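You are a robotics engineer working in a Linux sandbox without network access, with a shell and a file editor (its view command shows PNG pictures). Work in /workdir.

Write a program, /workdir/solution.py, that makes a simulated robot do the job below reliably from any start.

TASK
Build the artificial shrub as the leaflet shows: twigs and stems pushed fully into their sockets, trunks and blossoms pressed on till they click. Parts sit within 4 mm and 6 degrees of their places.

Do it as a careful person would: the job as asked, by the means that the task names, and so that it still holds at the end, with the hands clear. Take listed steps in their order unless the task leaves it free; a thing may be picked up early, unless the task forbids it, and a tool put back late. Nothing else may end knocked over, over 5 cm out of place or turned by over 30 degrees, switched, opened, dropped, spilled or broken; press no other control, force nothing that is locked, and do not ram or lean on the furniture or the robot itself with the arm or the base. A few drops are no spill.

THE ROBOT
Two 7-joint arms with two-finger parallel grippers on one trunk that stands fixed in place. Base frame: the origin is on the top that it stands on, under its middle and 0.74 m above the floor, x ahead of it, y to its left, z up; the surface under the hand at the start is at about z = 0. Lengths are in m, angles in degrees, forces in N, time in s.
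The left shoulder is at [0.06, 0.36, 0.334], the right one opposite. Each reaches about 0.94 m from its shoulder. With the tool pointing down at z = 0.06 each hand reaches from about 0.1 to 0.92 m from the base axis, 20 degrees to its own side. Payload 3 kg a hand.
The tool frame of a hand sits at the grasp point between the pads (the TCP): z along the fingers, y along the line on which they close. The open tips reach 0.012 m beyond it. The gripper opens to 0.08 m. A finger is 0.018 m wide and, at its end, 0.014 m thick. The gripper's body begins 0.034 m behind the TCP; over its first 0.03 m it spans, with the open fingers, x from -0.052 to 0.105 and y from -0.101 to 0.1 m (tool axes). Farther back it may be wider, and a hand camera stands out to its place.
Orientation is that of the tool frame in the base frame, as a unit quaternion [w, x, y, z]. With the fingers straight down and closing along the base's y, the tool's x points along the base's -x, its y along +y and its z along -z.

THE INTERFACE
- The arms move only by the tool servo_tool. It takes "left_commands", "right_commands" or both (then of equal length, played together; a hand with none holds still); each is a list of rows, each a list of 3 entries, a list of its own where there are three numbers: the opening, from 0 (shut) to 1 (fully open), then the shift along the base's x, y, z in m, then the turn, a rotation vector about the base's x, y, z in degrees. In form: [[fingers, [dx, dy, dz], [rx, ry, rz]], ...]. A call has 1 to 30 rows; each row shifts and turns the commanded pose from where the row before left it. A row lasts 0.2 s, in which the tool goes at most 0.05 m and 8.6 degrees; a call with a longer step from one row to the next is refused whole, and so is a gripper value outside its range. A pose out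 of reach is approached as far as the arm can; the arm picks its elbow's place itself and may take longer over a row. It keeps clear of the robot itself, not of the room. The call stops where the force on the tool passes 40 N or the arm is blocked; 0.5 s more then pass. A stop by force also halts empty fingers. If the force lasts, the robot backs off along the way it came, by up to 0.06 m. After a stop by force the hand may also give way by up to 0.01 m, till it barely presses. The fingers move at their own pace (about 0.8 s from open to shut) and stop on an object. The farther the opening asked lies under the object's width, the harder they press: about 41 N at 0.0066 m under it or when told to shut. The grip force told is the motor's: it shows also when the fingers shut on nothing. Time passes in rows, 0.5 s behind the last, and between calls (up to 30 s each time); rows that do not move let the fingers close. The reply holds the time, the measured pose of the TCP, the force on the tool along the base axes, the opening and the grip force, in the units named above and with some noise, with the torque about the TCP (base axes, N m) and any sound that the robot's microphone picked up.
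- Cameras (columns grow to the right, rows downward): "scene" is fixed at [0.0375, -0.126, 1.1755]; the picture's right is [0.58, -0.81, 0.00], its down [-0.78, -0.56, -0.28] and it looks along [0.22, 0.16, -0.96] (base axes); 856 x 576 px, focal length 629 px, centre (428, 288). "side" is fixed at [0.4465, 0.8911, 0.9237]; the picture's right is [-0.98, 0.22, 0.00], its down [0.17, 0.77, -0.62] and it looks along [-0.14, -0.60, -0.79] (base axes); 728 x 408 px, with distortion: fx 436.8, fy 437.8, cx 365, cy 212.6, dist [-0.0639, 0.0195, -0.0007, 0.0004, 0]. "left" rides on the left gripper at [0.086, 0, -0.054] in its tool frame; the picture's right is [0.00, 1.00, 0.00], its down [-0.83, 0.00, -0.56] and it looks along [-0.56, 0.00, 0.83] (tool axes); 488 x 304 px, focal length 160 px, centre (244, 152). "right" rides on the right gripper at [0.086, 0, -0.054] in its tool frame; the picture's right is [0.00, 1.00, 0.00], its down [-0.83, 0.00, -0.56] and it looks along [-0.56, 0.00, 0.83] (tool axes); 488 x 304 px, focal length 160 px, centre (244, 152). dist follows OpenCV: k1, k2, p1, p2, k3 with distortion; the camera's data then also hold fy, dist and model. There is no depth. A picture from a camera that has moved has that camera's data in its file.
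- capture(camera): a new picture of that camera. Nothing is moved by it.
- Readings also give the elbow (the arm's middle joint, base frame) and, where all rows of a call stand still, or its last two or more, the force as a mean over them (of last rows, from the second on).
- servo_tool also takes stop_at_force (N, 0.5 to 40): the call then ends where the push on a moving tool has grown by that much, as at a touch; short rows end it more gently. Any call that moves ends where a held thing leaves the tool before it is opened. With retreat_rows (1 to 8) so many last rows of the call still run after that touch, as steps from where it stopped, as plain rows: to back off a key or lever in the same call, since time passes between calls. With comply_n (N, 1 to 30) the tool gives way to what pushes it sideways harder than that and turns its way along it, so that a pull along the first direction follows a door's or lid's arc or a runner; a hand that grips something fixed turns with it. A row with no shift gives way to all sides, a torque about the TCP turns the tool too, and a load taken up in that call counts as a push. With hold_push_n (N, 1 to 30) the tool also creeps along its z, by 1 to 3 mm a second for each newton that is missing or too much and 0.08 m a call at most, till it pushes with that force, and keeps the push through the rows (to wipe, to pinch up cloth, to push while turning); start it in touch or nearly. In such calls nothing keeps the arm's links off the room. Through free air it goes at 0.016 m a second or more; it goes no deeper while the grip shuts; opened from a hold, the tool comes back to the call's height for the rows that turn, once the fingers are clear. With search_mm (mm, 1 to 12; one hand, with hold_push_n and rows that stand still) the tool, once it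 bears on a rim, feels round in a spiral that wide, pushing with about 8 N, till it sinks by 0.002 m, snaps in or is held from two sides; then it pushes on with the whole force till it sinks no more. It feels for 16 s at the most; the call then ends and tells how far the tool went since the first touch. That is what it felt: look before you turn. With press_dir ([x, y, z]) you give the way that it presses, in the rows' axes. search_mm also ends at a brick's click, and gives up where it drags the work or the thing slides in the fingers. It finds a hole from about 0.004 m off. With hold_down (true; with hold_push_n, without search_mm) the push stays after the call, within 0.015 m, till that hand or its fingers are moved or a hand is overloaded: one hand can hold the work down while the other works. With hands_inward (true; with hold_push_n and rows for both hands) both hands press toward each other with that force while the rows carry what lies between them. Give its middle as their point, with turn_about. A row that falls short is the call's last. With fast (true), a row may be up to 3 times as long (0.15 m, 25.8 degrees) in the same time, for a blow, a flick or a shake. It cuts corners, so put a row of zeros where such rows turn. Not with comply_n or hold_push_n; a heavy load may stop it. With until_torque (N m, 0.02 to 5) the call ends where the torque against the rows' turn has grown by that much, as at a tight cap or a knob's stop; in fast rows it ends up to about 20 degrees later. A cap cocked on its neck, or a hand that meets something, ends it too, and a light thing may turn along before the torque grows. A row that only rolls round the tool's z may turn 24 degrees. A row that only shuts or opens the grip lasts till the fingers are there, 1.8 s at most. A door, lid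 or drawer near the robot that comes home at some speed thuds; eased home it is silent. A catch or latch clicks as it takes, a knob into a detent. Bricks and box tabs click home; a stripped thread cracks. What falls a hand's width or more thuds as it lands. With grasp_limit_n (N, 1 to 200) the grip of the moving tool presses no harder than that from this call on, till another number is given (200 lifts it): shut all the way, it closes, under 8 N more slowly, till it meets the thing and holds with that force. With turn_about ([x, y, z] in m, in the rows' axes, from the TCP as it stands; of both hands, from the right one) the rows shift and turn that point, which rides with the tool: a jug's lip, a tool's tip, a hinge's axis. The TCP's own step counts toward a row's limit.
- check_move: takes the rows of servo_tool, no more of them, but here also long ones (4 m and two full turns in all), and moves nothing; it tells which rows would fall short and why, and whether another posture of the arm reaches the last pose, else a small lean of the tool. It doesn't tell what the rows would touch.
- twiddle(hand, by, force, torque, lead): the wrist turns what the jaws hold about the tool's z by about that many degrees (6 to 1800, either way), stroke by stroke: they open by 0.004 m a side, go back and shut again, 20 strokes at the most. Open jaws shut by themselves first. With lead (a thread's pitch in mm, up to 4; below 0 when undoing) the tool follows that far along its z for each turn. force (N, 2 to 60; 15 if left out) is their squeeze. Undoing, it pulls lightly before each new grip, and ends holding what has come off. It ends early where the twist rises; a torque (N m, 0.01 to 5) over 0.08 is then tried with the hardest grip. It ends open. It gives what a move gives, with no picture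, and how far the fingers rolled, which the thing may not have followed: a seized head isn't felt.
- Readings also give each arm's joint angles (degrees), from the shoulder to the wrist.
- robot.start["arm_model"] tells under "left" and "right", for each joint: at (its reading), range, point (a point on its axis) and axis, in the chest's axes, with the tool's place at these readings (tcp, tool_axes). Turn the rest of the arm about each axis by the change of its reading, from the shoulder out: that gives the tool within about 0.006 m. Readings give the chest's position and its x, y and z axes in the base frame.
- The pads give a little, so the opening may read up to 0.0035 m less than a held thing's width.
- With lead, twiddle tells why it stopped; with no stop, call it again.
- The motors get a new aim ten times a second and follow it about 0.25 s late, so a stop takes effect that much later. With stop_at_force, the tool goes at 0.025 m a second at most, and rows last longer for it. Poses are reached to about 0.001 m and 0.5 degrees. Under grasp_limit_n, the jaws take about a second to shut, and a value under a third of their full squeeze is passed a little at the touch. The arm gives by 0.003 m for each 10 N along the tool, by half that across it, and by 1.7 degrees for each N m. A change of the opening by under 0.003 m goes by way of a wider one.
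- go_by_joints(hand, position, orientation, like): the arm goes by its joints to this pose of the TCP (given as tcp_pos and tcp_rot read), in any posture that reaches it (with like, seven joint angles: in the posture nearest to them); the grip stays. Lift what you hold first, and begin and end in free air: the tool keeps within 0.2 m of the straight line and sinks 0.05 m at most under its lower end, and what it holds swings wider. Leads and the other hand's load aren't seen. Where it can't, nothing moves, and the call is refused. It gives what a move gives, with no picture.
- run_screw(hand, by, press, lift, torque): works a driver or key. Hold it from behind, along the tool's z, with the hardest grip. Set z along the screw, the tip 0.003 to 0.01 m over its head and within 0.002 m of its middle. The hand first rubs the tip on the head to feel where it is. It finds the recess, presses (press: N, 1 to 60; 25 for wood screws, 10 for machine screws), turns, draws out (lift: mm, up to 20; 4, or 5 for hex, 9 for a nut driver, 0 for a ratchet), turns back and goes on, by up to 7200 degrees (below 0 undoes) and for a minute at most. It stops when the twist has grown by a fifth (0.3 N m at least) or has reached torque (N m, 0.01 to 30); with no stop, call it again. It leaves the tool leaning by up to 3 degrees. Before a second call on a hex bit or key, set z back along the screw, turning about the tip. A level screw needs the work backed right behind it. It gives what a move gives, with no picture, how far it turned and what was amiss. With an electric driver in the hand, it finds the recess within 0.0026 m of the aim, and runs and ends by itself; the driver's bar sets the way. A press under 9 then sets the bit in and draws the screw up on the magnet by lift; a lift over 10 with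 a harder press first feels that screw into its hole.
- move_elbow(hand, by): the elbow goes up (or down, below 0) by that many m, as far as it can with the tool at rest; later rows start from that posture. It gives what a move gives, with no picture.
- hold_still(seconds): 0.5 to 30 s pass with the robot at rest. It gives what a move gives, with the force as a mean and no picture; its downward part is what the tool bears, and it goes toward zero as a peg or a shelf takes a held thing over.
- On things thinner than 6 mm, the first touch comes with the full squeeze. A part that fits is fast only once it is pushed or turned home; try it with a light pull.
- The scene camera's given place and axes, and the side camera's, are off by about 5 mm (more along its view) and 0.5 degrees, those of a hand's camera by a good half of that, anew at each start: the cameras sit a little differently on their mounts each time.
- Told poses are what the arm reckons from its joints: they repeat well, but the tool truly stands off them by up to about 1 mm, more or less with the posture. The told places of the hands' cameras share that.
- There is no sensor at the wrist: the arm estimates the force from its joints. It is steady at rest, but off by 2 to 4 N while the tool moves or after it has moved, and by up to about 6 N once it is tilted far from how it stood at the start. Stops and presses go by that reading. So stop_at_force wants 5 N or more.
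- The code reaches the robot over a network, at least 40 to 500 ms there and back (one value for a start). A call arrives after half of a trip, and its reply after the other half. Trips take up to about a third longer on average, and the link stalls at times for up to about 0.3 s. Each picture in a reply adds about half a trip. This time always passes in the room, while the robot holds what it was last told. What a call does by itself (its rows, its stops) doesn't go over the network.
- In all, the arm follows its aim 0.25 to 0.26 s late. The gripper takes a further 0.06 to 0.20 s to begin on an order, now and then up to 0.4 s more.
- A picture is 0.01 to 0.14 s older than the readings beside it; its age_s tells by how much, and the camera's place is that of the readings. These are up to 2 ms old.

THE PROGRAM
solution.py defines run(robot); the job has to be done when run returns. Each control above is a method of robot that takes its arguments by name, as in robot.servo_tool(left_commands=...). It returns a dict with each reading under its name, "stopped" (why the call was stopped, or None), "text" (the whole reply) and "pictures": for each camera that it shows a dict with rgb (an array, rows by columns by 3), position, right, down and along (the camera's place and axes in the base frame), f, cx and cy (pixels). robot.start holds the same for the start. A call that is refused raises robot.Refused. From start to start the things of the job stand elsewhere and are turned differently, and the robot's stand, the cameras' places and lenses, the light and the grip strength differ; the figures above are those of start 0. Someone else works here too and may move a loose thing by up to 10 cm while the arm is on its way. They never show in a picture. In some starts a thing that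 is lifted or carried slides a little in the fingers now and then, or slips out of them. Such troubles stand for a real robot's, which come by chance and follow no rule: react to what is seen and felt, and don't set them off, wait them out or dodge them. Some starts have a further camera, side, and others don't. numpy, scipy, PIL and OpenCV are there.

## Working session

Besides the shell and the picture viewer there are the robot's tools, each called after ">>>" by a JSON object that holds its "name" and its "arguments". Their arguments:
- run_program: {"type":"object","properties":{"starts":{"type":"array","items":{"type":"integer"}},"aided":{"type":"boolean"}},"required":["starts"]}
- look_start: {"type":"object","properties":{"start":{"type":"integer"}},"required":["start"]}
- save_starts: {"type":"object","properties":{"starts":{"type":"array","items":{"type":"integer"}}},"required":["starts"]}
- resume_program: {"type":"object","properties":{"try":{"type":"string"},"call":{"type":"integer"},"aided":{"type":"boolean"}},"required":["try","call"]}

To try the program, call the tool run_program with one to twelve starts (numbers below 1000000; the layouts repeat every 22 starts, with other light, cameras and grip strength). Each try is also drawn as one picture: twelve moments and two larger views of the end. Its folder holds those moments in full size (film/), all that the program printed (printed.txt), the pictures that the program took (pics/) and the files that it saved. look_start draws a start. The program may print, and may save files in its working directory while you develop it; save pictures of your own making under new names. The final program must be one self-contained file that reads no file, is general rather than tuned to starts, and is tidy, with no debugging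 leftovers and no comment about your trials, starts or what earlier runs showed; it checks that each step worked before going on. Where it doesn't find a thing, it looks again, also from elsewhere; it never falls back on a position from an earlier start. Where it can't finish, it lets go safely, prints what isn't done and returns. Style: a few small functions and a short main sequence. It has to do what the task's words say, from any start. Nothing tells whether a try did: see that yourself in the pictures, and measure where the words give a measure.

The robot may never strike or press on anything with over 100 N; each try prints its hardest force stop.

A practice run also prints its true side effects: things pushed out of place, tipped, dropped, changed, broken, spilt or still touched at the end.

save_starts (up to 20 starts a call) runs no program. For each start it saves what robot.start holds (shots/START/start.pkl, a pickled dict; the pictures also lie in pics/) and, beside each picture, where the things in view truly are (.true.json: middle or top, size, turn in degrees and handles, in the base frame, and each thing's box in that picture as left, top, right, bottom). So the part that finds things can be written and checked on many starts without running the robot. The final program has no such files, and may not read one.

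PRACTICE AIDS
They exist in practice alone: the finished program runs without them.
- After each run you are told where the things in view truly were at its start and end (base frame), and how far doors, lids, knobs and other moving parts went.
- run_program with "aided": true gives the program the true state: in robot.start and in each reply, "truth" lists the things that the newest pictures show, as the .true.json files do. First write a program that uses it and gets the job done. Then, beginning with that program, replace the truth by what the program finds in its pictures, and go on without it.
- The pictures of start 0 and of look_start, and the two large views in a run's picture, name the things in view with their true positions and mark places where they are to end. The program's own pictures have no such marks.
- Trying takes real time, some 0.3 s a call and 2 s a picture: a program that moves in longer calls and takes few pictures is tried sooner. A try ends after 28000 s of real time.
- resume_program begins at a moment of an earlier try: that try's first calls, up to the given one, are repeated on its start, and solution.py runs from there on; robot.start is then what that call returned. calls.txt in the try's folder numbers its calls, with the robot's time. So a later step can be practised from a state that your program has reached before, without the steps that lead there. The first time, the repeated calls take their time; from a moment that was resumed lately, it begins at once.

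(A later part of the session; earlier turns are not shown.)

>>> {"name": "run_program", "arguments": {"starts": [85,89,90,92,93,97,98,99,101,104,105,106]}}

```text
start 85: the program ran to its end; ended at 786 s after 626 calls; force stops 0; side effects: none; picture: runs/073_start85/film.png
truly, at the start (base frame, m): green moss ring middle [0.275, -0.394, 0.008], turned 121.0 degrees; leafy twig middle [0.46, 0.505, 0.076], turned -95.0 degrees; leafy twig middle [0.203, 0.46, 0.076], turned 62.0 degrees; leafy twig middle [0.152, 0.139, 0.076], turned -171.0 degrees; leafy twig middle [0.499, 0.101, 0.076], turned -144.0 degrees; flower stem middle [0.45, -0.065, 0.045], turned 83.0 degrees; flower stem middle [0.094, -0.149, 0.045], turned -148.0 degrees; flower stem middle [0.362, -0.246, 0.055], turned -37.0 degrees; long lower trunk middle [0.279, 0.33, 0.061], turned -91.0 degrees; short upper trunk middle [0.461, 0.291, 0.04], turned 76.0 degrees; pink camellia blossom middle [0.12, 0.046, 0.015], turned 160.0 degrees; pink camellia blossom middle [0.228, -0.197, 0.015], turned 99.0 degrees; pink camellia blossom middle [0.443, -0.343, 0.015], turned -81.0 degrees; leaflet middle [0.609, -0.334, 0.133], turned -93.0 degrees; weighted white planter middle [0.32, 0.05, 0.04], turned -90.0 degrees; twig block middle [0.37, 0.32, 0.013], turned -90.0 degrees
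truly, at the end (base frame, m): green moss ring middle [0.321, 0.05, 0.074], turned 35.0 degrees; leafy twig middle [0.243, 0.049, 0.179], turned -111.0 degrees; leafy twig middle [0.397, 0.051, 0.179], turned -117.0 degrees; leafy twig middle [0.321, -0.036, 0.136], turned -114.0 degrees; leafy twig middle [0.32, 0.136, 0.136], turned -65.0 degrees; flower stem middle [0.319, 0.099, 0.214], turned 137.0 degrees; flower stem middle [0.321, 0.001, 0.214], turned -148.0 degrees; flower stem middle [0.32, 0.05, 0.253], turned -29.0 degrees; long lower trunk middle [0.32, 0.05, 0.111], turned -90.0 degrees; short upper trunk middle [0.32, 0.05, 0.188], turned 91.0 degrees; pink camellia blossom middle [0.322, -0.038, 0.246], turned -130.0 degrees; pink camellia blossom middle [0.32, 0.05, 0.303], turned 130.0 degrees; pink camellia blossom middle [0.319, 0.138, 0.246], turned 147.0 degrees
The shrub is built.

start 89: the program ran to its end; ended at 1025 s after 767 calls; force stops 0; side effects: none; picture: runs/073_start89/film.png
truly, at the start (base frame, m): green moss ring middle [0.411, -0.361, 0.008], turned -75.0 degrees; leafy twig middle [0.511, 0.523, 0.076], turned 26.0 degrees; leafy twig middle [0.214, 0.491, 0.076], turned -180.0 degrees; leafy twig middle [0.41, 0.397, 0.076], turned -13.0 degrees; leafy twig middle [0.369, 0.233, 0.086], turned -44.0 degrees; flower stem middle [0.251, -0.184, 0.045], turned 26.0 degrees; flower stem middle [0.247, -0.024, 0.045], turned -174.0 degrees; flower stem middle [0.403, -0.184, 0.045], turned -176.0 degrees; long lower trunk middle [0.155, 0.214, 0.053], turned -130.0 degrees; short upper trunk middle [0.149, 0.075, 0.04], turned 23.0 degrees; pink camellia blossom middle [0.155, -0.216, 0.015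], turned -131.0 degrees; pink camellia blossom middle [0.456, 0.061, 0.015], turned 101.0 degrees; pink camellia blossom middle [0.31, -0.294, 0.015], turned 2.0 degrees; leaflet middle [0.613, -0.264, 0.133], turned -89.0 degrees; stem block middle [0.36, -0.112, 0.013], turned -82.0 degrees; weighted white planter middle [0.32, 0.1, 0.04], turned -90.0 degrees
truly, at the end (base frame, m): green moss ring middle [0.32, 0.101, 0.074], turned 4.0 degrees; leafy twig middle [0.32, 0.014, 0.136], turned -148.0 degrees; leafy twig middle [0.397, 0.1, 0.179], turned -80.0 degrees; leafy twig middle [0.243, 0.101, 0.179], turned 111.0 degrees; leafy twig middle [0.321, 0.186, 0.136], turned -66.0 degrees; flower stem middle [0.32, 0.149, 0.214], turned 107.0 degrees; flower stem middle [0.32, 0.1, 0.253], turned -151.0 degrees; flower stem middle [0.319, 0.051, 0.214], turned -178.0 degrees; long lower trunk middle [0.32, 0.1, 0.111], turned 90.0 degrees; short upper trunk middle [0.32, 0.1, 0.188], turned -90.0 degrees; pink camellia blossom middle [0.319, 0.012, 0.246], turned -119.0 degrees; pink camellia blossom middle [0.32, 0.1, 0.303], turned 113.0 degrees; pink camellia blossom middle [0.321, 0.188, 0.246], turned -11.0 degrees
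Setback: the lower is not where it was.
Setback: the right arm fell short.
The shrub is built.

start 90: the program ran to its end; ended at 991 s after 650 calls; force stops 0; side effects: none; picture: runs/073_start90/film.png
truly, at the start (base frame, m): green moss ring middle [0.399, -0.625, 0.008], turned 55.0 degrees; leafy twig middle [0.49, 0.353, 0.076], turned 171.0 degrees; leafy twig middle [0.505, 0.184, 0.076], turned -153.0 degrees; leafy twig middle [0.36, 0.063, 0.086], turned -45.0 degrees; leafy twig middle [0.469, -0.101, 0.076], turned 96.0 degrees; flower stem middle [0.442, -0.505, 0.045], turned -177.0 degrees; flower stem middle [0.146, -0.214, 0.045], turned 34.0 degrees; flower stem middle [0.203, -0.399, 0.045], turned -44.0 degrees; long lower trunk middle [0.12, 0.163, 0.053], turned -130.0 degrees; short upper trunk middle [0.152, -0.119, 0.04], turned -33.0 degrees; pink camellia blossom middle [0.157, -0.027, 0.015], turned -27.0 degrees; pink camellia blossom middle [0.449, -0.408, 0.015], turned 6.0 degrees; pink camellia blossom middle [0.222, -0.579, 0.015], turned 19.0 degrees; stem block middle [0.36, -0.39, 0.013], turned -90.0 degrees; leaflet middle [0.599, -0.435, 0.133], turned -89.0 degrees; weighted white planter middle [0.32, -0.15, 0.04], turned -90.0 degrees
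truly, at the end (base frame, m): green moss ring middle [0.32, -0.15, 0.074], turned -176.0 degrees; leafy twig middle [0.397, -0.15, 0.179], turned 106.0 degrees; leafy twig middle [0.243, -0.15, 0.179], turned 161.0 degrees; leafy twig middle [0.32, -0.236, 0.136], turned -147.0 degrees; leafy twig middle [0.321, -0.064, 0.136], turned 115.0 degrees; flower stem middle [0.318, -0.199, 0.214], turned -138.0 degrees; flower stem middle [0.321, -0.101, 0.214], turned 156.0 degrees; flower stem middle [0.32, -0.15, 0.253], turned -1.0 degrees; long lower trunk middle [0.32, -0.15, 0.111], turned -90.0 degrees; short upper trunk middle [0.32, -0.15, 0.188], turned 89.0 degrees; pink camellia blossom middle [0.322, -0.062, 0.246], turned 135.0 degrees; pink camellia blossom middle [0.317, -0.238, 0.246], turned -7.0 degrees; pink camellia blossom middle [0.32, -0.15, 0.303], turned 135.0 degrees
The shrub is built.

start 92: the program ran to its end; ended at 1018 s after 771 calls; force stops 0; side effects: none; picture: runs/073_start92/film.png
truly, at the start (base frame, m): green moss ring middle [0.271, -0.426, 0.008], turned -88.0 degrees; leafy twig middle [0.432, 0.435, 0.076], turned 174.0 degrees; leafy twig middle [0.169, 0.009, 0.076], turned 123.0 degrees; leafy twig middle [0.392, 0.241, 0.076], turned 163.0 degrees; leafy twig middle [0.485, -0.039, 0.076], turned -132.0 degrees; flower stem middle [0.242, -0.298, 0.045], turned 21.0 degrees; flower stem middle [0.451, -0.206, 0.045], turned -173.0 degrees; flower stem middle [0.376, -0.53, 0.045], turned 64.0 degrees; long lower trunk middle [0.098, 0.194, 0.053], turned -162.0 degrees; short upper trunk middle [0.269, 0.342, 0.04], turned -130.0 degrees; pink camellia blossom middle [0.162, -0.165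, 0.015], turned -21.0 degrees; pink camellia blossom middle [0.188, -0.451, 0.015], turned 169.0 degrees; pink camellia blossom middle [0.454, -0.378, 0.015], turned -106.0 degrees; leaflet middle [0.618, -0.39, 0.133], turned -89.0 degrees; stem block middle [0.36, -0.29, 0.013], turned -90.0 degrees; twig block middle [0.35, 0.192, 0.013], turned -87.0 degrees
truly, at the end (base frame, m): green moss ring middle [0.321, -0.049, 0.074], turned 44.0 degrees; leafy twig middle [0.243, -0.049, 0.179], turned 19.0 degrees; leafy twig middle [0.397, -0.051, 0.179], turned 130.0 degrees; leafy twig middle [0.321, 0.036, 0.136], turned 175.0 degrees; leafy twig middle [0.32, -0.136, 0.136], turned -115.0 degrees; flower stem middle [0.32, -0.05, 0.253], turned 44.0 degrees; flower stem middle [0.32, -0.099, 0.214], turned -30.0 degrees; flower stem middle [0.32, -0.001, 0.214], turned 33.0 degrees; long lower trunk middle [0.32, -0.05, 0.111], turned -90.0 degrees; short upper trunk middle [0.32, -0.05, 0.188], turned -90.0 degrees; pink camellia blossom middle [0.32, 0.038, 0.246], turned -16.0 degrees; pink camellia blossom middle [0.32, -0.05, 0.303], turned -173.0 degrees; pink camellia blossom middle [0.32, -0.138, 0.246], turned -67.0 degrees
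Setback: the right arm was stopped.
The shrub is built.

start 93: the program ran to its end; ended at 1003 s after 788 calls; force stops 0; side effects: none; picture: runs/073_start93/film.png
truly, at the start (base frame, m): green moss ring middle [0.277, -0.307, 0.008], turned -89.0 degrees; leafy twig middle [0.415, 0.569, 0.076], turned 68.0 degrees; leafy twig middle [0.369, 0.363, 0.086], turned -46.0 degrees; leafy twig middle [0.475, 0.239, 0.076], turned -164.0 degrees; leafy twig middle [0.257, 0.505, 0.076], turned -69.0 degrees; flower stem middle [0.491, 0.012, 0.045], turned 15.0 degrees; flower stem middle [0.131, -0.13, 0.045], turned 177.0 degrees; flower stem middle [0.394, -0.31, 0.045], turned -150.0 degrees; long lower trunk middle [0.176, 0.23, 0.053], turned -152.0 degrees; short upper trunk middle [0.142, 0.046, 0.04], turned -143.0 degrees; pink camellia blossom middle [0.166, -0.252, 0.015], turned -59.0 degrees; pink camellia blossom middle [0.246, -0.067, 0.015], turned 114.0 degrees; pink camellia blossom middle [0.449, -0.13, 0.015], turned 89.0 degrees; leaflet middle [0.622, -0.275, 0.133], turned -89.0 degrees; weighted white planter middle [0.32, 0.05, 0.04], turned -90.0 degrees; stem block middle [0.364, -0.181, 0.013], turned -90.0 degrees
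truly, at the end (base frame, m): green moss ring middle [0.321, 0.05, 0.074], turned 178.0 degrees; leafy twig middle [0.32, -0.036, 0.136], turned -65.0 degrees; leafy twig middle [0.243, 0.049, 0.179], turned 97.0 degrees; leafy twig middle [0.32, 0.136, 0.136], turned -16.0 degrees; leafy twig middle [0.397, 0.05, 0.179], turned 84.0 degrees; flower stem middle [0.32, 0.05, 0.253], turned -44.0 degrees; flower stem middle [0.32, 0.001, 0.214], turned -171.0 degrees; flower stem middle [0.32, 0.099, 0.214], turned -172.0 degrees; long lower trunk middle [0.32, 0.05, 0.111], turned -90.0 degrees; short upper trunk middle [0.32, 0.05, 0.188], turned 90.0 degrees; pink camellia blossom middle [0.32, 0.05, 0.303], turned -21.0 degrees; pink camellia blossom middle [0.32, -0.038, 0.246], turned -50.0 degrees; pink camellia blossom middle [0.319, 0.138, 0.246], turned -71.0 degrees
Setback: the left arm was stopped.
Setback: the ring is not where it was.
Setback: the right arm was stopped.
The shrub is built.

start 97: the program ran to its end; ended at 866 s after 675 calls; force stops 0; side effects: none; picture: runs/073_start97/film.png
truly, at the start (base frame, m): green moss ring middle [0.453, -0.29, 0.008], turned 10.0 degrees; leafy twig middle [0.385, 0.488, 0.076], turned -146.0 degrees; leafy twig middle [0.551, 0.251, 0.076], turned 120.0 degrees; leafy twig middle [0.46, -0.06, 0.076], turned -94.0 degrees; leafy twig middle [0.37, 0.082, 0.086], turned -45.0 degrees; flower stem middle [0.212, -0.21, 0.045], turned -11.0 degrees; flower stem middle [0.356, -0.298, 0.055], turned -49.0 degrees; flower stem middle [0.135, -0.486, 0.045], turned 144.0 degrees; long lower trunk middle [0.257, 0.343, 0.053], turned -108.0 degrees; short upper trunk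 middle [0.144, 0.195, 0.04], turned 59.0 degrees; pink camellia blossom middle [0.166, 0.033, 0.015], turned 161.0 degrees; pink camellia blossom middle [0.165, -0.074, 0.015], turned -27.0 degrees; pink camellia blossom middle [0.452, -0.418, 0.015], turned 45.0 degrees; stem block middle [0.356, -0.298, 0.013], turned -94.0 degrees; leaflet middle [0.607, -0.362, 0.133], turned -88.0 degrees; weighted white planter middle [0.32, -0.05, 0.04], turned -90.0 degrees
truly, at the end (base frame, m): green moss ring middle [0.319, -0.05, 0.074], turned 14.0 degrees; leafy twig middle [0.397, -0.051, 0.179], turned -161.0 degrees; leafy twig middle [0.243, -0.049, 0.179], turned 49.0 degrees; leafy twig middle [0.32, -0.136, 0.136], turned -115.0 degrees; leafy twig middle [0.32, 0.036, 0.136], turned -5.0 degrees; flower stem middle [0.321, -0.001, 0.214], turned -108.0 degrees; flower stem middle [0.319, -0.099, 0.214], turned -23.0 degrees; flower stem middle [0.32, -0.05, 0.253], turned -136.0 degrees; long lower trunk middle [0.32, -0.05, 0.111], turned -90.0 degrees; short upper trunk middle [0.32, -0.05, 0.188], turned 90.0 degrees; pink camellia blossom middle [0.32, -0.05, 0.303], turned -22.0 degrees; pink camellia blossom middle [0.319, -0.138, 0.246], turned 3.0 degrees; pink camellia blossom middle [0.321, 0.038, 0.246], turned 56.0 degrees
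The shrub is built.

start 98: the program ran to its end; ended at 990 s after 780 calls; force stops 0; side effects: none; picture: runs/073_start98/film.png
truly, at the start (base frame, m): green moss ring middle [0.208, -0.268, 0.008], turned 175.0 degrees; leafy twig middle [0.34, 0.342, 0.076], turned -133.0 degrees; leafy twig middle [0.516, 0.392, 0.076], turned 105.0 degrees; leafy twig middle [0.473, 0.24, 0.086], turned -41.0 degrees; leafy twig middle [0.479, 0.149, 0.086], turned -41.0 degrees; flower stem middle [0.239, -0.361, 0.045], turned -178.0 degrees; flower stem middle [0.497, -0.008, 0.045], turned -104.0 degrees; flower stem middle [0.129, -0.129, 0.045], turned -110.0 degrees; long lower trunk middle [0.179, 0.127, 0.053], turned -79.0 degrees; short upper trunk middle [0.137, 0.235, 0.04], turned 14.0 degrees; pink camellia blossom middle [0.255, -0.099, 0.015], turned 110.0 degrees; pink camellia blossom middle [0.177, -0.023, 0.015], turned -69.0 degrees; pink camellia blossom middle [0.406, -0.379, 0.015], turned -149.0 degrees; leaflet middle [0.614, -0.304, 0.133], turned -91.0 degrees; stem block middle [0.36, -0.19, 0.013], turned -90.0 degrees; twig block middle [0.47, 0.286, 0.013], turned -86.0 degrees
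truly, at the end (base frame, m): green moss ring middle [0.321, 0.049, 0.074], turned 74.0 degrees; leafy twig middle [0.397, 0.052, 0.179], turned 162.0 degrees; leafy twig middle [0.319, 0.136, 0.136], turned 16.0 degrees; leafy twig middle [0.243, 0.049, 0.179], turned 97.0 degrees; leafy twig middle [0.321, -0.036, 0.136], turned -147.0 degrees; flower stem middle [0.32, 0.05, 0.253], turned -156.0 degrees; flower stem middle [0.319, 0.099, 0.214], turned -72.0 degrees; flower stem middle [0.321, 0.001, 0.214], turned -107.0 degrees; long lower trunk middle [0.32, 0.05, 0.111], turned -89.0 degrees; short upper trunk middle [0.32, 0.05, 0.188], turned -89.0 degrees; pink camellia blossom middle [0.319, 0.138, 0.246], turned -165.0 degrees; pink camellia blossom middle [0.321, -0.038, 0.246], turned 139.0 degrees; pink camellia blossom middle [0.32, 0.05, 0.303], turned -167.0 degrees
Setback: the right arm was stopped.
The shrub is built.

start 99: the program ran to its end; ended at 844 s after 645 calls; force stops 0; side effects: none; picture: runs/073_start99/film.png
truly, at the start (base frame, m): green moss ring middle [0.164, -0.252, 0.008], turned -154.0 degrees; leafy twig middle [0.573, 0.459, 0.076], turned -165.0 degrees; leafy twig middle [0.14, 0.154, 0.076], turned -55.0 degrees; leafy twig middle [0.509, 0.275, 0.076], turned 2.0 degrees; leafy twig middle [0.33, 0.58, 0.076], turned -12.0 degrees; flower stem middle [0.296, 0.005, 0.045], turned -163.0 degrees; flower stem middle [0.346, -0.305, 0.045], turned -31.0 degrees; flower stem middle [0.421, -0.161, 0.055], turned -51.0 degrees; long lower trunk middle [0.177, 0.526, 0.053], turned -33.0 degrees; short upper trunk middle [0.317, 0.423, 0.04], turned 95.0 degrees; pink camellia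 blossom middle [0.037, -0.091, 0.015], turned -14.0 degrees; pink camellia blossom middle [0.209, -0.09, 0.015], turned -130.0 degrees; pink camellia blossom middle [0.179, 0.001, 0.015], turned -24.0 degrees; leaflet middle [0.583, -0.253, 0.133], turned -90.0 degrees; stem block middle [0.431, -0.074, 0.013], turned -96.0 degrees; twig block middle [0.37, 0.42, 0.013], turned -90.0 degrees
truly, at the end (base frame, m): green moss ring middle [0.32, 0.149, 0.074], turned 82.0 degrees; leafy twig middle [0.321, 0.236, 0.136], turned 115.0 degrees; leafy twig middle [0.32, 0.064, 0.137], turned 180.0 degrees; leafy twig middle [0.243, 0.15, 0.179], turned 111.0 degrees; leafy twig middle [0.397, 0.15, 0.179], turned -90.0 degrees; flower stem middle [0.32, 0.199, 0.214], turned 137.0 degrees; flower stem middle [0.32, 0.101, 0.214], turned -22.0 degrees; flower stem middle [0.32, 0.15, 0.253], turned -90.0 degrees; long lower trunk middle [0.32, 0.15, 0.111], turned -90.0 degrees; short upper trunk middle [0.32, 0.15, 0.188], turned 90.0 degrees; pink camellia blossom middle [0.32, 0.15, 0.303], turned 72.0 degrees; pink camellia blossom middle [0.32, 0.238, 0.246], turned -49.0 degrees; pink camellia blossom middle [0.321, 0.062, 0.246], turned -31.0 degrees
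Setback: the stem is not where it was.
The shrub is built.

start 101: the program ran to its end; ended at 846 s after 691 calls; force stops 0; side effects: none; picture: runs/073_start101/film.png
truly, at the start (base frame, m): green moss ring middle [0.229, -0.369, 0.008], turned -117.0 degrees; leafy twig middle [0.536, 0.481, 0.076], turned -144.0 degrees; leafy twig middle [0.508, 0.361, 0.086], turned -47.0 degrees; leafy twig middle [0.335, 0.199, 0.076], turned 170.0 degrees; leafy twig middle [0.46, 0.071, 0.076], turned 68.0 degrees; flower stem middle [0.305, -0.108, 0.045], turned 95.0 degrees; flower stem middle [0.286, -0.249, 0.045], turned -76.0 degrees; flower stem middle [0.409, -0.361, 0.045], turned 159.0 degrees; long lower trunk middle [0.23, 0.442, 0.053], turned -45.0 degrees; short upper trunk middle [0.214, 0.081, 0.04], turned 74.0 degrees; pink camellia blossom middle [0.438, -0.241, 0.015], turned -85.0 degrees; pink camellia blossom middle [0.159, -0.055, 0.015], turned -30.0 degrees; pink camellia blossom middle [0.047, -0.207, 0.015], turned -161.0 degrees; leaflet middle [0.612, -0.303, 0.133], turned -90.0 degrees; stem block middle [0.36, -0.19, 0.013], turned -90.0 degrees; weighted white planter middle [0.32, 0.05, 0.04], turned -90.0 degrees
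truly, at the end (base frame, m): green moss ring middle [0.321, 0.05, 0.074], turned 176.0 degrees; leafy twig middle [0.397, 0.049, 0.179], turned -112.0 degrees; leafy twig middle [0.243, 0.05, 0.179], turned -108.0 degrees; leafy twig middle [0.32, -0.036, 0.136], turned 175.0 degrees; leafy twig middle [0.32, 0.136, 0.136], turned 115.0 degrees; flower stem middle [0.32, 0.05, 0.253], turned 105.0 degrees; flower stem middle [0.32, 0.001, 0.214], turned -72.0 degrees; flower stem middle [0.32, 0.099, 0.214], turned 134.0 degrees; long lower trunk middle [0.32, 0.05, 0.111], turned -90.0 degrees; short upper trunk middle [0.32, 0.05, 0.188], turned 90.0 degrees; pink camellia blossom middle [0.319, 0.138, 0.246], turned 151.0 degrees; pink camellia blossom middle [0.321, -0.038, 0.246], turned -177.0 degrees; pink camellia blossom middle [0.32, 0.05, 0.303], turned -71.0 degrees
The shrub is built.

start 104: the program ran to its end; ended at 1141 s after 795 calls; force stops 0; side effects: none; picture: runs/073_start104/film.png
truly, at the start (base frame, m): green moss ring middle [0.198, -0.107, 0.008], turned 94.0 degrees; leafy twig middle [0.421, 0.425, 0.076], turned -49.0 degrees; leafy twig middle [0.367, 0.294, 0.086], turned -47.0 degrees; leafy twig middle [0.363, 0.202, 0.086], turned -47.0 degrees; leafy twig middle [0.36, 0.11, 0.086], turned -47.0 degrees; flower stem middle [0.197, -0.505, 0.045], turned -4.0 degrees; flower stem middle [0.367, -0.272, 0.055], turned -40.0 degrees; flower stem middle [0.304, -0.518, 0.045], turned -135.0 degrees; long lower trunk middle [0.152, 0.117, 0.053], turned 114.0 degrees; short upper trunk middle [0.463, 0.178, 0.04], turned -78.0 degrees; pink camellia blossom middle [0.27, -0.195, 0.015],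 turned -82.0 degrees; pink camellia blossom middle [0.177, -0.42, 0.015], turned -49.0 degrees; pink camellia blossom middle [0.076, -0.214, 0.015], turned -110.0 degrees; leaflet middle [0.563, -0.433, 0.133], turned -95.0 degrees; stem block middle [0.367, -0.272, 0.013], turned -85.0 degrees; twig block middle [0.365, 0.248, 0.013], turned -92.0 degrees
truly, at the end (base frame, m): green moss ring middle [0.319, -0.051, 0.074], turned 115.0 degrees; leafy twig middle [0.243, -0.05, 0.179], turned -111.0 degrees; leafy twig middle [0.397, -0.05, 0.179], turned -91.0 degrees; leafy twig middle [0.32, 0.036, 0.136], turned -33.0 degrees; leafy twig middle [0.32, -0.136, 0.136], turned -115.0 degrees; flower stem middle [0.32, -0.05, 0.253], turned 90.0 degrees; flower stem middle [0.32, -0.099, 0.214], turned -34.0 degrees; flower stem middle [0.32, -0.001, 0.214], turned 108.0 degrees; long lower trunk middle [0.32, -0.05, 0.111], turned 90.0 degrees; short upper trunk middle [0.32, -0.05, 0.188], turned -90.0 degrees; pink camellia blossom middle [0.319, 0.038, 0.246], turned 162.0 degrees; pink camellia blossom middle [0.32, -0.05, 0.303], turned 70.0 degrees; pink camellia blossom middle [0.321, -0.138, 0.246], turned -3.0 degrees
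Setback: the blossom is not where it was.
The shrub is built.

start 105: the program ran to its end; ended at 886 s after 746 calls; force stops 0; side effects: none; picture: runs/073_start105/film.png
truly, at the start (base frame, m): green moss ring middle [0.139, -0.087, 0.008], turned 62.0 degrees; leafy twig middle [0.376, 0.613, 0.076], turned 3.0 degrees; leafy twig middle [0.584, 0.461, 0.076], turned -141.0 degrees; leafy twig middle [0.486, 0.339, 0.086], turned -64.0 degrees; leafy twig middle [0.457, 0.251, 0.086], turned -64.0 degrees; flower stem middle [0.178, 0.039, 0.045], turned 178.0 degrees; flower stem middle [0.412, -0.095, 0.045], turned -111.0 degrees; flower stem middle [0.411, -0.267, 0.045], turned 113.0 degrees; long lower trunk middle [0.14, 0.144, 0.053], turned 146.0 degrees; short upper trunk middle [0.21, 0.538, 0.04], turned -139.0 degrees; pink camellia blossom middle [0.275, -0.013, 0.015], turned -107.0 degrees; pink camellia blossom middle [0.287, -0.359, 0.015], turned 117.0 degrees; pink camellia blossom middle [0.066, -0.226, 0.015], turned 46.0 degrees; leaflet middle [0.585, -0.192, 0.133], turned -88.0 degrees; twig block middle [0.501, 0.382, 0.013], turned -109.0 degrees; stem block middle [0.356, -0.075, 0.013], turned -90.0 degrees
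truly, at the end (base frame, m): green moss ring middle [0.32, 0.15, 0.074], turned 129.0 degrees; leafy twig middle [0.321, 0.064, 0.136], turned -115.0 degrees; leafy twig middle [0.32, 0.236, 0.136], turned -65.0 degrees; leafy twig middle [0.397, 0.15, 0.179], turned -61.0 degrees; leafy twig middle [0.243, 0.15, 0.179], turned 69.0 degrees; flower stem middle [0.32, 0.101, 0.214], turned 8.0 degrees; flower stem middle [0.32, 0.199, 0.214], turned -107.0 degrees; flower stem middle [0.32, 0.15, 0.253], turned 150.0 degrees; long lower trunk middle [0.32, 0.15, 0.111], turned 90.0 degrees; short upper trunk middle [0.32, 0.15, 0.188], turned 90.0 degrees; pink camellia blossom middle [0.32, 0.15, 0.303], turned -78.0 degrees; pink camellia blossom middle [0.32, 0.238, 0.246], turned -54.0 degrees; pink camellia blossom middle [0.321, 0.062, 0.246], turned 93.0 degrees
Setback: the blossom does not go home.
The shrub is built.

start 106: the program ran to its end; ended at 1166 s after 765 calls; force stops 0; side effects: none; picture: runs/073_start106/film.png
truly, at the start (base frame, m): green moss ring middle [0.213, -0.274, 0.008], turned 94.0 degrees; leafy twig middle [0.258, 0.522, 0.076], turned 138.0 degrees; leafy twig middle [0.43, 0.38, 0.086], turned -47.0 degrees; leafy twig middle [0.428, 0.288, 0.086], turned -47.0 degrees; leafy twig middle [0.457, 0.052, 0.076], turned 94.0 degrees; flower stem middle [0.156, 0.039, 0.045], turned -37.0 degrees; flower stem middle [0.237, -0.12, 0.045], turned 44.0 degrees; flower stem middle [0.378, -0.374, 0.045], turned -59.0 degrees; long lower trunk middle [0.115, 0.2, 0.053], turned 46.0 degrees; short upper trunk middle [0.258, 0.223, 0.04], turned 56.0 degrees; pink camellia blossom middle [0.439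, -0.125, 0.015], turned 108.0 degrees; pink camellia blossom middle [0.088, -0.222, 0.015], turned -83.0 degrees; pink camellia blossom middle [0.241, -0.36, 0.015], turned 162.0 degrees; leaflet middle [0.62, -0.262, 0.133], turned -92.0 degrees; stem block middle [0.36, -0.19, 0.013], turned -90.0 degrees
truly, at the end (base frame, m): green moss ring middle [0.321, 0.049, 0.074], turned 23.0 degrees; leafy twig middle [0.397, 0.05, 0.179], turned -175.0 degrees; leafy twig middle [0.32, -0.036, 0.136], turned -5.0 degrees; leafy twig middle [0.243, 0.049, 0.179], turned 131.0 degrees; leafy twig middle [0.32, 0.136, 0.136], turned 115.0 degrees; flower stem middle [0.32, 0.05, 0.253], turned 11.0 degrees; flower stem middle [0.321, 0.099, 0.214], turned 136.0 degrees; flower stem middle [0.32, 0.0, 0.214], turned -157.0 degrees; long lower trunk middle [0.32, 0.05, 0.111], turned 90.0 degrees; short upper trunk middle [0.32, 0.05, 0.188], turned 90.0 degrees; pink camellia blossom middle [0.321, 0.138, 0.246], turned -8.0 degrees; pink camellia blossom middle [0.32, -0.038, 0.246], turned -55.0 degrees; pink camellia blossom middle [0.32, 0.05, 0.303], turned -160.0 degrees
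Setback: the left arm was stopped.
Setback: the stem is not where it was.
The shrub is built.
```

```bash
cd /workdir; cat dev/sb.sh; for s in 89 92 93; do echo "=== $s"; bash dev/sb.sh 073_start$s 8 3 3 | cut -c1-200; done
```

```text
#!/bin/bash
# show context of setbacks: run [before] [after]
grep -v "  seat \|    push" runs/$1/log.txt | grep -m${4:-3} -B${2:-12} -A${3:-3} "Setback" | cut -c1-220
=== 89
 140 #83   measured 0.47 [ 0.2 -0.1 25.2] tilt 0.5 grip [-0.2 -0.  -0.2 -0.3  1.6  0.6]
 141 #85   measured 0.48 [ 0.1  0.1 17.7] tilt 0.2 grip [-0.3 -0.  -0.2 -0.3  1.6  0.6]
 152 #96   ended at -0.4 True
 155 #99     settle ring [0.33 0.33 0.33 0.33 0.33]
 155 #99   seated 0.33 [-0.3  0.1 -0.1 -0.7  0.6 -1.3]
 155 #99 CHECKPOINT 2 call 99
 155 #99 PICK lower [0.155 0.214 0.   ] right tilt 15 h 95 cost -0.2 [-0. -0.  1.]
 165 #105     settle lower [0.]
 165 #105 Setback: the lower is not where it was.
 217 #146 SURVEY 2 16 views
 217 #146     settle planter [0.57]
 217 #146     settle twig [0.84]
--
 279 #177       reply servo_tool right hand out of reach, approached as far as the arm can: row 1 (row 1: the arm would meet the robot's body; short by 0.004 m and 0.0 degrees)
 279 #177     miss [-1.8  1.1 -3. ] [-0.3  0.1  0.2]
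 279 #178     settle lower [0.53 0.53 0.53 0.53 0.54]
 281 #179   width 0.0262 F [ 0.8 -0.3 -0.5]
 282 #180       reply servo_tool right hand out of reach, approached as far as the arm can: row 2 (row 2: the arm would meet the robot's body; short by 0.006 m and 0.0 degrees)
 282 #180     miss [0.1 0.2 5.7] [ 0.1 -0.1 -0. ]
 283 #181       reply servo_tool right hand out of reach, approached as far as the arm can: row 1 (row 1: the arm would meet the robot's body; short by 0.006 m and 0.0 degrees)
 283 #181     miss [0.1 0.1 5.8] [ 0.1 -0.1 -0. ]
 283 #181 Setback: the right arm fell short.
 284 #182 ASIDE lower [[0.0, -0.0, 1.0], [0.51, 0.22, 0.0]] 12
 284 #182 refused [ 80.8  30.    2.6 125.1  67.2  25.5 -21.8] [ 74.  15.  -4. 123.  39.  29. -43.]
 300 #193     settle lower [0.67]
=== 92
 183 #110 CHECKPOINT 2 call 110
 183 #110 PICK lower [0.097 0.195 0.   ] right tilt 15 h 95 cost 0.2 [0. 0. 1.]
 199 #119     settle lower [0.74]
 201 #122     settle lower [0.73]
 203 #123   width 0.0207 F [ 1.5  0.3 -0.7]
 205 #126     settle lower [0.72]
 205 #126   in hand [ 0.2 -0.1 -0.3  0.1 -0.  -0. ] 0.71 -> 0.72
 208 #127       reply go_by_joints stopped (right hand): the held thing left the tool; the commanded pose is now the measured one
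 208 #127 Setback: the right arm was stopped.
 256 #167 SURVEY 2 16 views
 256 #167     settle planter [0.64]
 256 #167     settle twig [0.82]
=== 93
 109 #62 slot 90.4337072963466
 109 #62 CHECKPOINT 1 call 62
 109 #62 things 18 missing []
 109 #62 PICK ring [ 0.277 -0.308  0.   ] left tilt 0 h 18 cost 0.5 [ 0. -0.  1.]
 121 #66     settle ring [0.61]
 124 #69     settle ring [0.6]
 126 #70   width 0.0546 F [1.3 0.3 0.6]
 129 #72       reply servo_tool stopped in row 3 (left hand): the held thing left the tool; the commanded pose is now the measured one
 129 #72 Setback: the left arm was stopped.
 130 #73 ASIDE ring [[-0.0, 0.0, 1.0], [0.57, 0.14, 0.0]] 12
 142 #82     settle ring [0.]
 142 #82 Setback: the ring is not where it was.
 201 #130 SURVEY 2 16 views
 201 #130     settle planter [0.59]
 201 #130     settle twig [0.72]
--
 563 #429 CHECKPOINT 9 call 429
 563 #429 PICK stem [0.492 0.012 0.   ] right tilt 15 h 81 cost 0.1 [-0.   0.7  0.7]
 581 #437     settle stem [0.85]
 584 #440     settle stem [0.87]
 586 #441   width 0.0094 F [1.3 0.6 1.9]
 588 #444     settle stem [0.84]
 588 #444   in hand [ 0.2 -0.  -0.4 -0.1 -0.   0.1] 0.84 -> 0.84
 592 #446       reply go_by_joints heard: thud | stopped (right hand): the held thing left the tool; the commanded pose is now the measured one
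 592 #446 Setback: the right arm was stopped.
 646 #494 SURVEY 3 16 views
 646 #494     settle planter [0.57]
 646 #494     settle blossom [0.77]
```

```bash
cd /workdir && for s in 98 99 104 106; do echo "=== $s"; bash dev/sb.sh 073_start$s 6 2 3 | cut -c1-200; done; grep -c rocked runs/073_start*/log.txt
```

```text
=== 98
 562 #440 CHECKPOINT 11 call 440
 562 #440 PICK blossom [ 0.406 -0.379 -0.   ] right tilt 15 h 19 cost 0.3 [-0.   0.8  0.6]
 580 #447     settle blossom [0.48 0.47 0.47 0.47 0.5 ]
 583 #450     settle blossom [0.47 0.46 0.49 0.49 0.46]
 585 #451   width 0.0444 F [ 0.1  0.  -1.9]
 588 #453       reply servo_tool stopped in row 3 (right hand): the held thing left the tool; the commanded pose is now the measured one
 588 #453 Setback: the right arm was stopped.
 647 #498 SURVEY 2 16 views
 647 #498     settle planter [0.58]
=== 99
 201 #132   ended at -0.2 True
 204 #135     settle lower [0.72]
 204 #135   seated 0.72 [ 0.2  0.1 -0.2 -0.  -0.2 -0.3]
 204 #135 CHECKPOINT 3 call 135
 204 #135 PICK stem [0.295 0.004 0.   ] right tilt 0 h 81 cost -0.1 None
 218 #141     settle stem [0.01]
 218 #141 Setback: the stem is not where it was.
 274 #183 SURVEY 2 16 views
 274 #183     settle planter [0.54 0.54 0.54 0.54 0.54]
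=== 104
 899 #645   in hand [ 0.6 -0.3 -0.4 -3.2 -0.9  2. ] 0.33 -> 0.35
 899 #645 ASIDE blossom [[0.0, -0.0, 1.0], [0.51, 0.069, 0.0]] 12
 921 #655     settle blossom [0.4  0.41 0.42 0.4  0.42]
 921 #655 CHECKPOINT 14 call 655
 921 #655 PICK blossom [0.51  0.068 0.   ] left tilt 0 h 19 cost -0.4 [0. 0. 1.]
 939 #663     settle blossom [0.]
 939 #663 Setback: the blossom is not where it was.
 991 #704 SURVEY 2 16 views
 991 #704     settle planter [0.52 0.52 0.52 0.52 0.52]
=== 106
 484 #306     settle twig [0.79]
 487 #309     settle twig [0.78]
 489 #310   width 0.0231 F [0.8 0.  1.5]
 491 #313     settle twig [0.71]
 491 #313   in hand [ 0.8 -0.1 -0.6 -0.  -0.5 -0. ] 0.71 -> 0.71
 494 #314       reply go_by_joints heard: thud | stopped (left hand): the held thing left the tool; the commanded pose is now the measured one
 494 #314 Setback: the left arm was stopped.
 554 #355 SURVEY 2 16 views
 554 #355     settle planter [0.63]
--
 696 #462   ended at -0.3 True
 699 #465     settle stem [0.71]
 699 #465   seated 0.71 [ 0.1 -0.   0.3  0.7  1.9 -4.5]
 699 #465 CHECKPOINT 10 call 465
 699 #465 PICK stem [ 0.378 -0.374  0.   ] left tilt 0 h 81 cost -0.1 [ 0.  -0.7  0.7]
 709 #469     settle stem [0.04]
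 709 #469 Setback: the stem is not where it was.
 770 #509 SURVEY 3 16 views
 770 #509     settle planter [0.62]
runs/073_start101/log.txt:0
runs/073_start104/log.txt:15
runs/073_start105/log.txt:0
runs/073_start106/log.txt:0
runs/073_start85/log.txt:0
runs/073_start89/log.txt:0
runs/073_start90/log.txt:0
runs/073_start92/log.txt:0
runs/073_start93/log.txt:0
runs/073_start97/log.txt:0
runs/073_start98/log.txt:47
runs/073_start99/log.txt:0
```

```bash
cd /workdir && for s in 89 99 104 106; do echo "=== $s"; grep -n "PICK\|Setback\|ASIDE" runs/073_start$s/log.txt | grep -B1 -A2 "not where" | cut -c1-170; done
```

```text
=== 89
59: 155 #99 PICK lower [0.155 0.214 0.   ] right tilt 15 h 95 cost -0.2 [-0. -0.  1.]
61: 165 #105 Setback: the lower is not where it was.
86: 254 #166 PICK lower [0.031 0.152 0.003] right tilt 60 h 97 cost 1.5 None
98: 283 #181 Setback: the right arm fell short.
=== 99
90: 204 #135 PICK stem [0.295 0.004 0.   ] right tilt 0 h 81 cost -0.1 None
92: 218 #141 Setback: the stem is not where it was.
116: 274 #183 PICK stem [ 0.238 -0.063  0.004] right tilt 45 h 81 cost 0.6 None
122: 296 #195 ASIDE stem [[0.0, 0.0, 1.0], [0.57, 0.089, -0.0]] 12
=== 104
458: 921 #655 PICK blossom [0.51  0.068 0.   ] left tilt 0 h 19 cost -0.4 [0. 0. 1.]
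460: 939 #663 Setback: the blossom is not where it was.
494: 991 #704 PICK blossom [0.47  0.136 0.   ] left tilt 0 h 19 cost -0.2 [0. 0. 1.]
=== 106
316: 699 #465 PICK stem [ 0.378 -0.374  0.   ] left tilt 0 h 81 cost -0.1 [ 0.  -0.7  0.7]
318: 709 #469 Setback: the stem is not where it was.
348: 770 #509 PICK stem [ 0.394 -0.508  0.005] left tilt 15 h 81 cost 0.8 [-0.  -0.7  0.7]
378: 836 #550 PICK stem [0.156 0.039 0.   ] left tilt 30 h 81 cost 0.5 [0. 0. 1.]
```

```bash
cd /workdir && echo == 98; awk '/PICK blossom/{p=1} p' runs/073_start98/log.txt | grep -v "settle\|  seat " | cut -c1-140 | awk '!/rocked/ || NR%3==0' | head -120
```

```text
== 98
 562 #440 PICK blossom [ 0.406 -0.379 -0.   ] right tilt 15 h 19 cost 0.3 [-0.   0.8  0.6]
 585 #451   width 0.0444 F [ 0.1  0.  -1.9]
 588 #453       reply servo_tool stopped in row 3 (right hand): the held thing left the tool; the commanded pose is now the measured one
 588 #453 Setback: the right arm was stopped.
 647 #498 SURVEY 2 16 views
 647 #498    confirm blossom [0.49 0.67]
 647 #498 CHECKPOINT 12 call 498
 647 #498 PICK blossom [ 0.255 -0.098 -0.   ] left tilt 15 h 19 cost 0.8 [-0.   0.8  0.6]
 684 #511   width 0.0444 F [ 0.9 -0.8  1.3]
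 686 #514   in hand [ 1.4 -0.7 -1.5 -2.   1.7  0.9] 0.46 -> 0.55
 695 #520   in hand [ 1.9  0.2 -2.   1.5  1.2 -0.7] 0.43 -> 0.55
 695 #520   measured 0.68 [-2.6 -2.1 40.6] tilt 1.7 grip [ 0.   0.   0.   0.1  0.3 -0.1]
 697 #522   measured 0.69 [ 0.3 -0.1 20.9] tilt 0.3 grip [ 0.   0.1 -0.   0.1  0.1 -0.1]
 698 #524   measured 0.70 [ 1.2  0.  13.1] tilt 0.3 grip [0.1 0.  0.  0.  0.1 0. ]
 700 #526     push to 9.2 F 3.3 lag 1.2
 701 #527     push to 8.9 F 7.6 lag 2.9
 701 #527   ended at 8.9 True
 702 #529   in hand [-0.1  0.1  0.1  0.1  0.7 -0.4] 0.56 -> 0.56
 702 #529   measured 0.71 [ 1.7 -1.4 13.9] tilt 0.1 grip [ 0.   0.1  0.   0.1  0.3 -0. ]
 705 #531     push to 8.1 F 1.6 lag 0.1
 706 #532     push to 6.3 F 1.4 lag 0.3
 707 #533     push to 3.3 F -0.2 lag 0.3
 708 #534     push to 1.7 F 1.7 lag 0.2
 708 #535       reply servo_tool heard: snap
 708 #535     push to 0.7 F 2.7 lag 0.7
 708 #535   ended at 0.7 True
 711 #538   seated 0.60 [-0.4  0.   0.2 -0.1 -0.3  4.9]
 711 #538 CHECKPOINT 13 call 538
 711 #538 PICK blossom [ 0.177 -0.023 -0.   ] right tilt -15 h 19 cost 0.8 [ 0.  -0.8  0.6]
 718 #541   route 732
 730 #544 off right [ -68.   95.  146.  149.  -84.   78. -121.] [-116.   66.  154.  153.  -43.   32. -143.]
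 730 #544   route 259
 745 #555   width 0.0439 F [-0.8 -1.  -2.4]
 747 #558   in hand [ 0.2 -0.2 -0.7  0.9 -3.4  3. ] 0.40 -> 0.47
 747 #558   route 126
 753 #561 refused [-44.7  41.1  93.6 163.5 -55.9  86.3 -49.1] [-74.  -7.  45. 164. -13.  63. -36.]
 753 #561 refused [-44.7  41.1  93.6 163.5 -55.9  86.3 -49.1] [-59.  17.  69. 164. -34.  75. -43.]
 755 #562 refused [-53.3  25.6  79.  163.6 -42.4  78.5 -46. ] [-77. -12.  40. 164.  -9.  60. -35.]
 762 #567   in hand [-2.  -0.1  0.4  0.2 -3.8  4.1] 0.39 -> 0.54
 762 #567   measured 0.57 [-1.4  2.9 38.5] tilt 4.1 grip [-0.1  0.   0.  -0.1 -0.1  0.1]
 763 #569   measured 0.55 [-0.7 -0.2 21.2] tilt 0.3 grip [-0.   0.   0.  -0.1 -0.3  0.1]
 765 #571   measured 0.55 [-0.3 -0.1 13.3] tilt 0.3 grip [-0.   0.   0.  -0.  -0.6  0.5]
 767 #573     push to 8.6 F -0.2 lag 0.6
 768 #574     push to 7.4 F 4.4 lag 1.3
 769 #575     push to 6.7 F 8.8 lag 3.6
 769 #575   ended at 6.7 True
 770 #577   in hand [ 0.  -0.  -0.   0.2 -0.7  1. ] 0.41 -> 0.40
 770 #577   measured 0.52 [-0.9  0.4 13.8] tilt 0.5 grip [-0.   0.  -0.   0.  -0.3 -0.1]
 773 #579     push to 8.0 F 0.7 lag 0.0
 774 #580     push to 7.5 F 3.2 lag 1.5
 774 #580   ended at 7.5 True
 775 #582   in hand [ 0.9 -0.1 -0.5 -0.3 -0.2  1.2] 0.46 -> 0.47
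 775 #582   measured 0.53 [ 0.2  0.1 14.7] tilt 0.3 grip [ 0.1 -0.   0.   0.1 -0.4  0.4]
 777 #584     push to 8.2 F -0.2 lag 0.3
 778 #585     push to 6.5 F 0.2 lag 0.5
 779 #586     push to 3.5 F -0.4 lag 0.5
 780 #587     push to 1.8 F -0.1 lag 0.2
 781 #588     push to 0.6 F 0.1 lag 0.5
 782 #589     push to -0.9 F 0.5 lag 0.5
 782 #590     push to -1.4 F 2.5 lag 1.5
 783 #591       reply servo_tool heard: snap
 783 #591     push to -1.6 F 6.6 lag 2.8
 783 #591   ended at -1.6 True
 787 #594   seated 0.51 [ 0.2  0.4  1.1  2.2  1.1 -1.3]
 787 #594 CHECKPOINT 14 call 594
 787 #594 PICK blossom [ 0.42  -0.349  0.011] right tilt 45 h 22 cost 1.8 [ 0. -0.  1.]
 797 #602   width 0.0442 F [-0.1 -1.9 -0.3]
 800 #605   in hand [ 0.3 -0.3 -0.1 -1.  -0.   0.2] 0.45 -> 0.47
 807 #610   in hand [  2.9  -0.6  -2.1  -1.7 -16.3   1.7] 0.31 -> 0.42
 807 #610   measured 0.54 [-1.3  1.4 40.9] tilt 16.6 grip [ 0.  -0.   0.   0.  -0.1  0. ]
 810 #612   measured 0.56 [ 0.2 -0.6 21.4] tilt 0.4 grip [-0.  -0.  -0.  -0.   0.   0.2]
 811 #614   measured 0.57 [ 0.3 -0.2 12.8] tilt 0.4 grip [-0.1 -0.  -0.1 -0.   0.4  0.4]
 813 #616     push to 10.1 F -0.4 lag 2.0
 813 #616   ended at 10.1 True
 814 #618   in hand [-0.3 -0.4 -0.1 -0.2  0.9  0.9] 0.32 -> 0.35
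 814 #618   measured 0.54 [ 0.7 -0.7 14.4] tilt 0.2 grip [-0.1 -0.1 -0.1  0.   0.7  0. ]
 817 #620     push to 10.5 F 5.4 lag 2.5
 817 #620   ended at 10.5 True
 818 #622   in hand [-0.  -0.1 -0.2  0.   0.1  0.8] 0.36 -> 0.36
 818 #622   measured 0.55 [ 0.6 -0.3 14.6] tilt 0.4 grip [-0.1 -0.  -0.1 -0.1  0.2  0.2]
 820 #624     push to 8.1 F -0.3 lag 0.1
 821 #625     push to 6.2 F 0.1 lag 0.2
 822 #626     push to 4.1 F 0.9 lag 1.1
 823 #627     push to 2.7 F 2.7 lag 1.2
 824 #628     push to 2.4 F 5.9 lag 2.4
 825 #629     push to 2.1 F 9.2 lag 3.6
 825 #629   ended at 2.1 True
 829 #633     rocked -2 [-1.  -0.9  0.6]
 832 #636     rocked 4 [-1.4 -1.1  1.7]
 835 #639     rocked 0 [-0.8 -0.5  2.4]
 838 #642   in hand [ 0.5  0.3 -0.2  0.9 -0.4  0.2] 0.33 -> 0.28
 838 #642   measured 0.54 [ 0.2  1.  14.3] tilt 0.2 grip [-0.   0.  -0.  -0.   0.3  0.1]
 840 #644     push to 10.4 F 3.7 lag 2.3
 840 #644   ended at 10.4 True
 842 #646   in hand [ 0.3 -0.1 -0.3  0.2  0.2  0.7] 0.34 -> 0.33
 842 #646   measured 0.55 [ 2.3  0.7 14.5] tilt 0.1 grip [-0.  -0.  -0.  -0.   0.3  0.1]
 844 #648     push to 8.6 F 1.0 lag 0.6
 845 #649     push to 6.5 F 0.9 lag 0.5
 846 #650     push to 3.7 F 1.9 lag 0.7
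 847 #651     push to 2.5 F 3.9 lag 1.0
 848 #652     push to 2.2 F 6.0 lag 2.2
 849 #653     push to 2.0 F 9.5 lag 3.5
 849 #653   ended at 2.0 True
 850 #655     rocked 2 [-1.7 -1.5  1.4]
 854 #658     rocked -2 [-1.6 -1.6  2.3]
 857 #661     rocked -4 [-1.1 -0.9  1.7]
 860 #664     rocked 0 [-2.1 -0.9  1.5]
 862 #666   in hand [ 0.6  0.4 -0.3  1.4 -0.9  0.4] 0.36 -> 0.36
 862 #666   measured 0.55 [-0.8  0.7 14.2] tilt 0.2 grip [-0. -0. -0.  0. -0.  0.]
 864 #668     push to 8.6 F -0.3 lag 0.6
 865 #669     push to 6.3 F -0.2 lag 0.3
 866 #670     push to 3.8 F 2.0 lag 0.8
 867 #671     push to 2.5 F 3.2 lag 1.0
 868 #672     push to 2.2 F 6.3 lag 2.2
 869 #673     push to 2.0 F 8.8 lag 3.5
 869 #673   ended at 2.0 True
 873 #677     rocked -2 [-2.5 -1.9  1.8]
 876 #680     rocked 4 [-0.9 -0.9  0.8]
 879 #683     rocked 0 [-1.1 -0.8  2.2]
 882 #686   in hand [ 1.  -0.3  1.1 -1.4 -0.6  1.4] 0.27 -> 0.43
```

```bash
cd /workdir && awk '/#686/{p=1} p' runs/073_start98/log.txt | grep -v "settle\|  seat " | cut -c1-140 | awk '!/rocked/ || NR%3==0' | head -50; echo == 104;  grep -B14 -A12 -m1 rocked runs/073_start104/log.txt | grep -v settle | cut -c1-140; grep -n "PICK blossom" runs/073_start104/log.txt | cut -c1-150
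```

```text
 882 #686   in hand [ 1.  -0.3  1.1 -1.4 -0.6  1.4] 0.27 -> 0.43
 882 #686   measured 0.58 [ 1.7 -1.1 12.7] tilt 2.2 grip [ 0.   0.   0.  -0.   0.1  0.1]
 884 #688     push to 8.4 F 1.1 lag 0.4
 885 #689     push to 6.3 F 0.1 lag 0.3
 886 #690     push to 4.0 F 0.8 lag 1.0
 887 #691     push to 2.1 F 1.9 lag 0.6
 888 #692     push to 1.7 F 5.1 lag 1.7
 889 #693     push to 1.5 F 7.9 lag 3.0
 889 #693   ended at 1.5 True
 893 #697     rocked -2 [-0.9 -1.8  0.1]
 896 #700     rocked 4 [ 0.4 -2.   0.3]
 899 #703     rocked 0 [-1.8 -2.5  1. ]
 901 #706   in hand [-2.1  0.1  1.8 -0.5 -0.1  0.9] 0.39 -> 0.45
 901 #706   measured 0.58 [ 0.5  1.  15.1] tilt 0.2 grip [-0.   0.  -0.  -0.2 -0.3  0.4]
 904 #708     push to 10.5 F 6.0 lag 2.5
 904 #708   ended at 10.5 True
 905 #710   in hand [-2.1  0.1  1.9 -0.3  0.3  1.3] 0.37 -> 0.46
 905 #710   measured 0.55 [ 3.2 -2.1 14.2] tilt 0.2 grip [-0.  -0.  -0.  -0.1 -0.2  0.4]
 907 #712     push to 8.7 F 0.3 lag 0.6
 908 #713     push to 6.8 F 0.4 lag 0.7
 909 #714     push to 3.9 F 1.3 lag 0.8
 910 #715     push to 2.0 F 1.2 lag 0.4
 911 #716     push to 1.6 F 5.1 lag 1.5
 912 #717     push to 1.3 F 8.6 lag 2.7
 912 #717   ended at 1.3 True
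 914 #719     rocked 2 [-0.4 -1.9  2.1]
 917 #722     rocked -2 [-1.2 -2.2  0.3]
 920 #725       reply servo_tool heard: snap
 923 #728   seated 0.55 [-0.  -0.1  0.6 -0.9  1.7  1.6]
 977 #771 SURVEY 3 16 views
 990 #773 The shrub is built.
== 104
 847 #608     push to 8.1 F 6.6 lag 2.1
 847 #608   ended at 8.1 True
 848 #610   in hand [-1.2 -0.2  0.7 -3.9  0.8  2.5] 0.35 -> 0.38
 848 #610   measured 0.47 [-0.2  1.9 13.4] tilt 0.4 grip [-0.  -0.1  0.  -0.2 -0.4  0.3]
 851 #612     push to 7.9 F -0.3 lag -0.1
 852 #613     push to 6.7 F -0.5 lag 0.7
 853 #614     push to 3.0 F -0.5 lag -0.1
 854 #615     push to 1.8 F 0.6 lag 0.2
 855 #616     push to 0.3 F 0.8 lag 0.2
 856 #617     push to -0.2 F 3.0 lag 1.2
 857 #618     push to -0.6 F 4.8 lag 2.3
 858 #619     push to -0.7 F 7.7 lag 3.6
 858 #619   ended at -0.7 True
 860 #621     rocked 2 [0.  3.9 0. ]
 861 #622     rocked 2 [-1.   3.7 -0.4]
 862 #623     rocked -2 [-0.9  2.1  0.3]
 863 #624     rocked -2 [-0.7  2.2  0.3]
 864 #625     rocked 4 [-1.9  1.2  0.4]
 865 #626     rocked 4 [-0.9  2.   0.6]
 866 #627       reply servo_tool heard: snap
 866 #627     rocked -4 [-3.5  4.9 -2.1]
 870 #630   seated 0.41 [-0.8 -0.1  2.1 -1.2 -0.  -1.2]
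 870 #630 CHECKPOINT 13 call 630
 870 #630 PICK blossom [ 0.176 -0.421  0.   ] right tilt -45 h 22 cost 4.7 None
 877 #631   route 68
90: 197 #134 PICK blossom [ 0.27  -0.196 -0.   ] left tilt 0 h 19 cost 0.0 None
106: 271 #180 PICK blossom [ 0.075 -0.215 -0.   ] left tilt 30 h 19 cost 0.9 None
345: 723 #513 PICK blossom [0.568 0.252 0.   ] left tilt 0 h 19 cost 0.2 [ 0.  -0.8  0.6]
368: 770 #546 PICK blossom [0.541 0.039 0.   ] right tilt -15 h 19 cost 0.2 [0.  0.8 0.6]
448: 870 #630 PICK blossom [ 0.176 -0.421  0.   ] right tilt -45 h 22 cost 4.7 None
458: 921 #655 PICK blossom [0.51  0.068 0.   ] left tilt 0 h 19 cost -0.4 [0. 0. 1.]
494: 991 #704 PICK blossom [0.47  0.136 0.   ] left tilt 0 h 19 cost -0.2 [0. 0. 1.]
```

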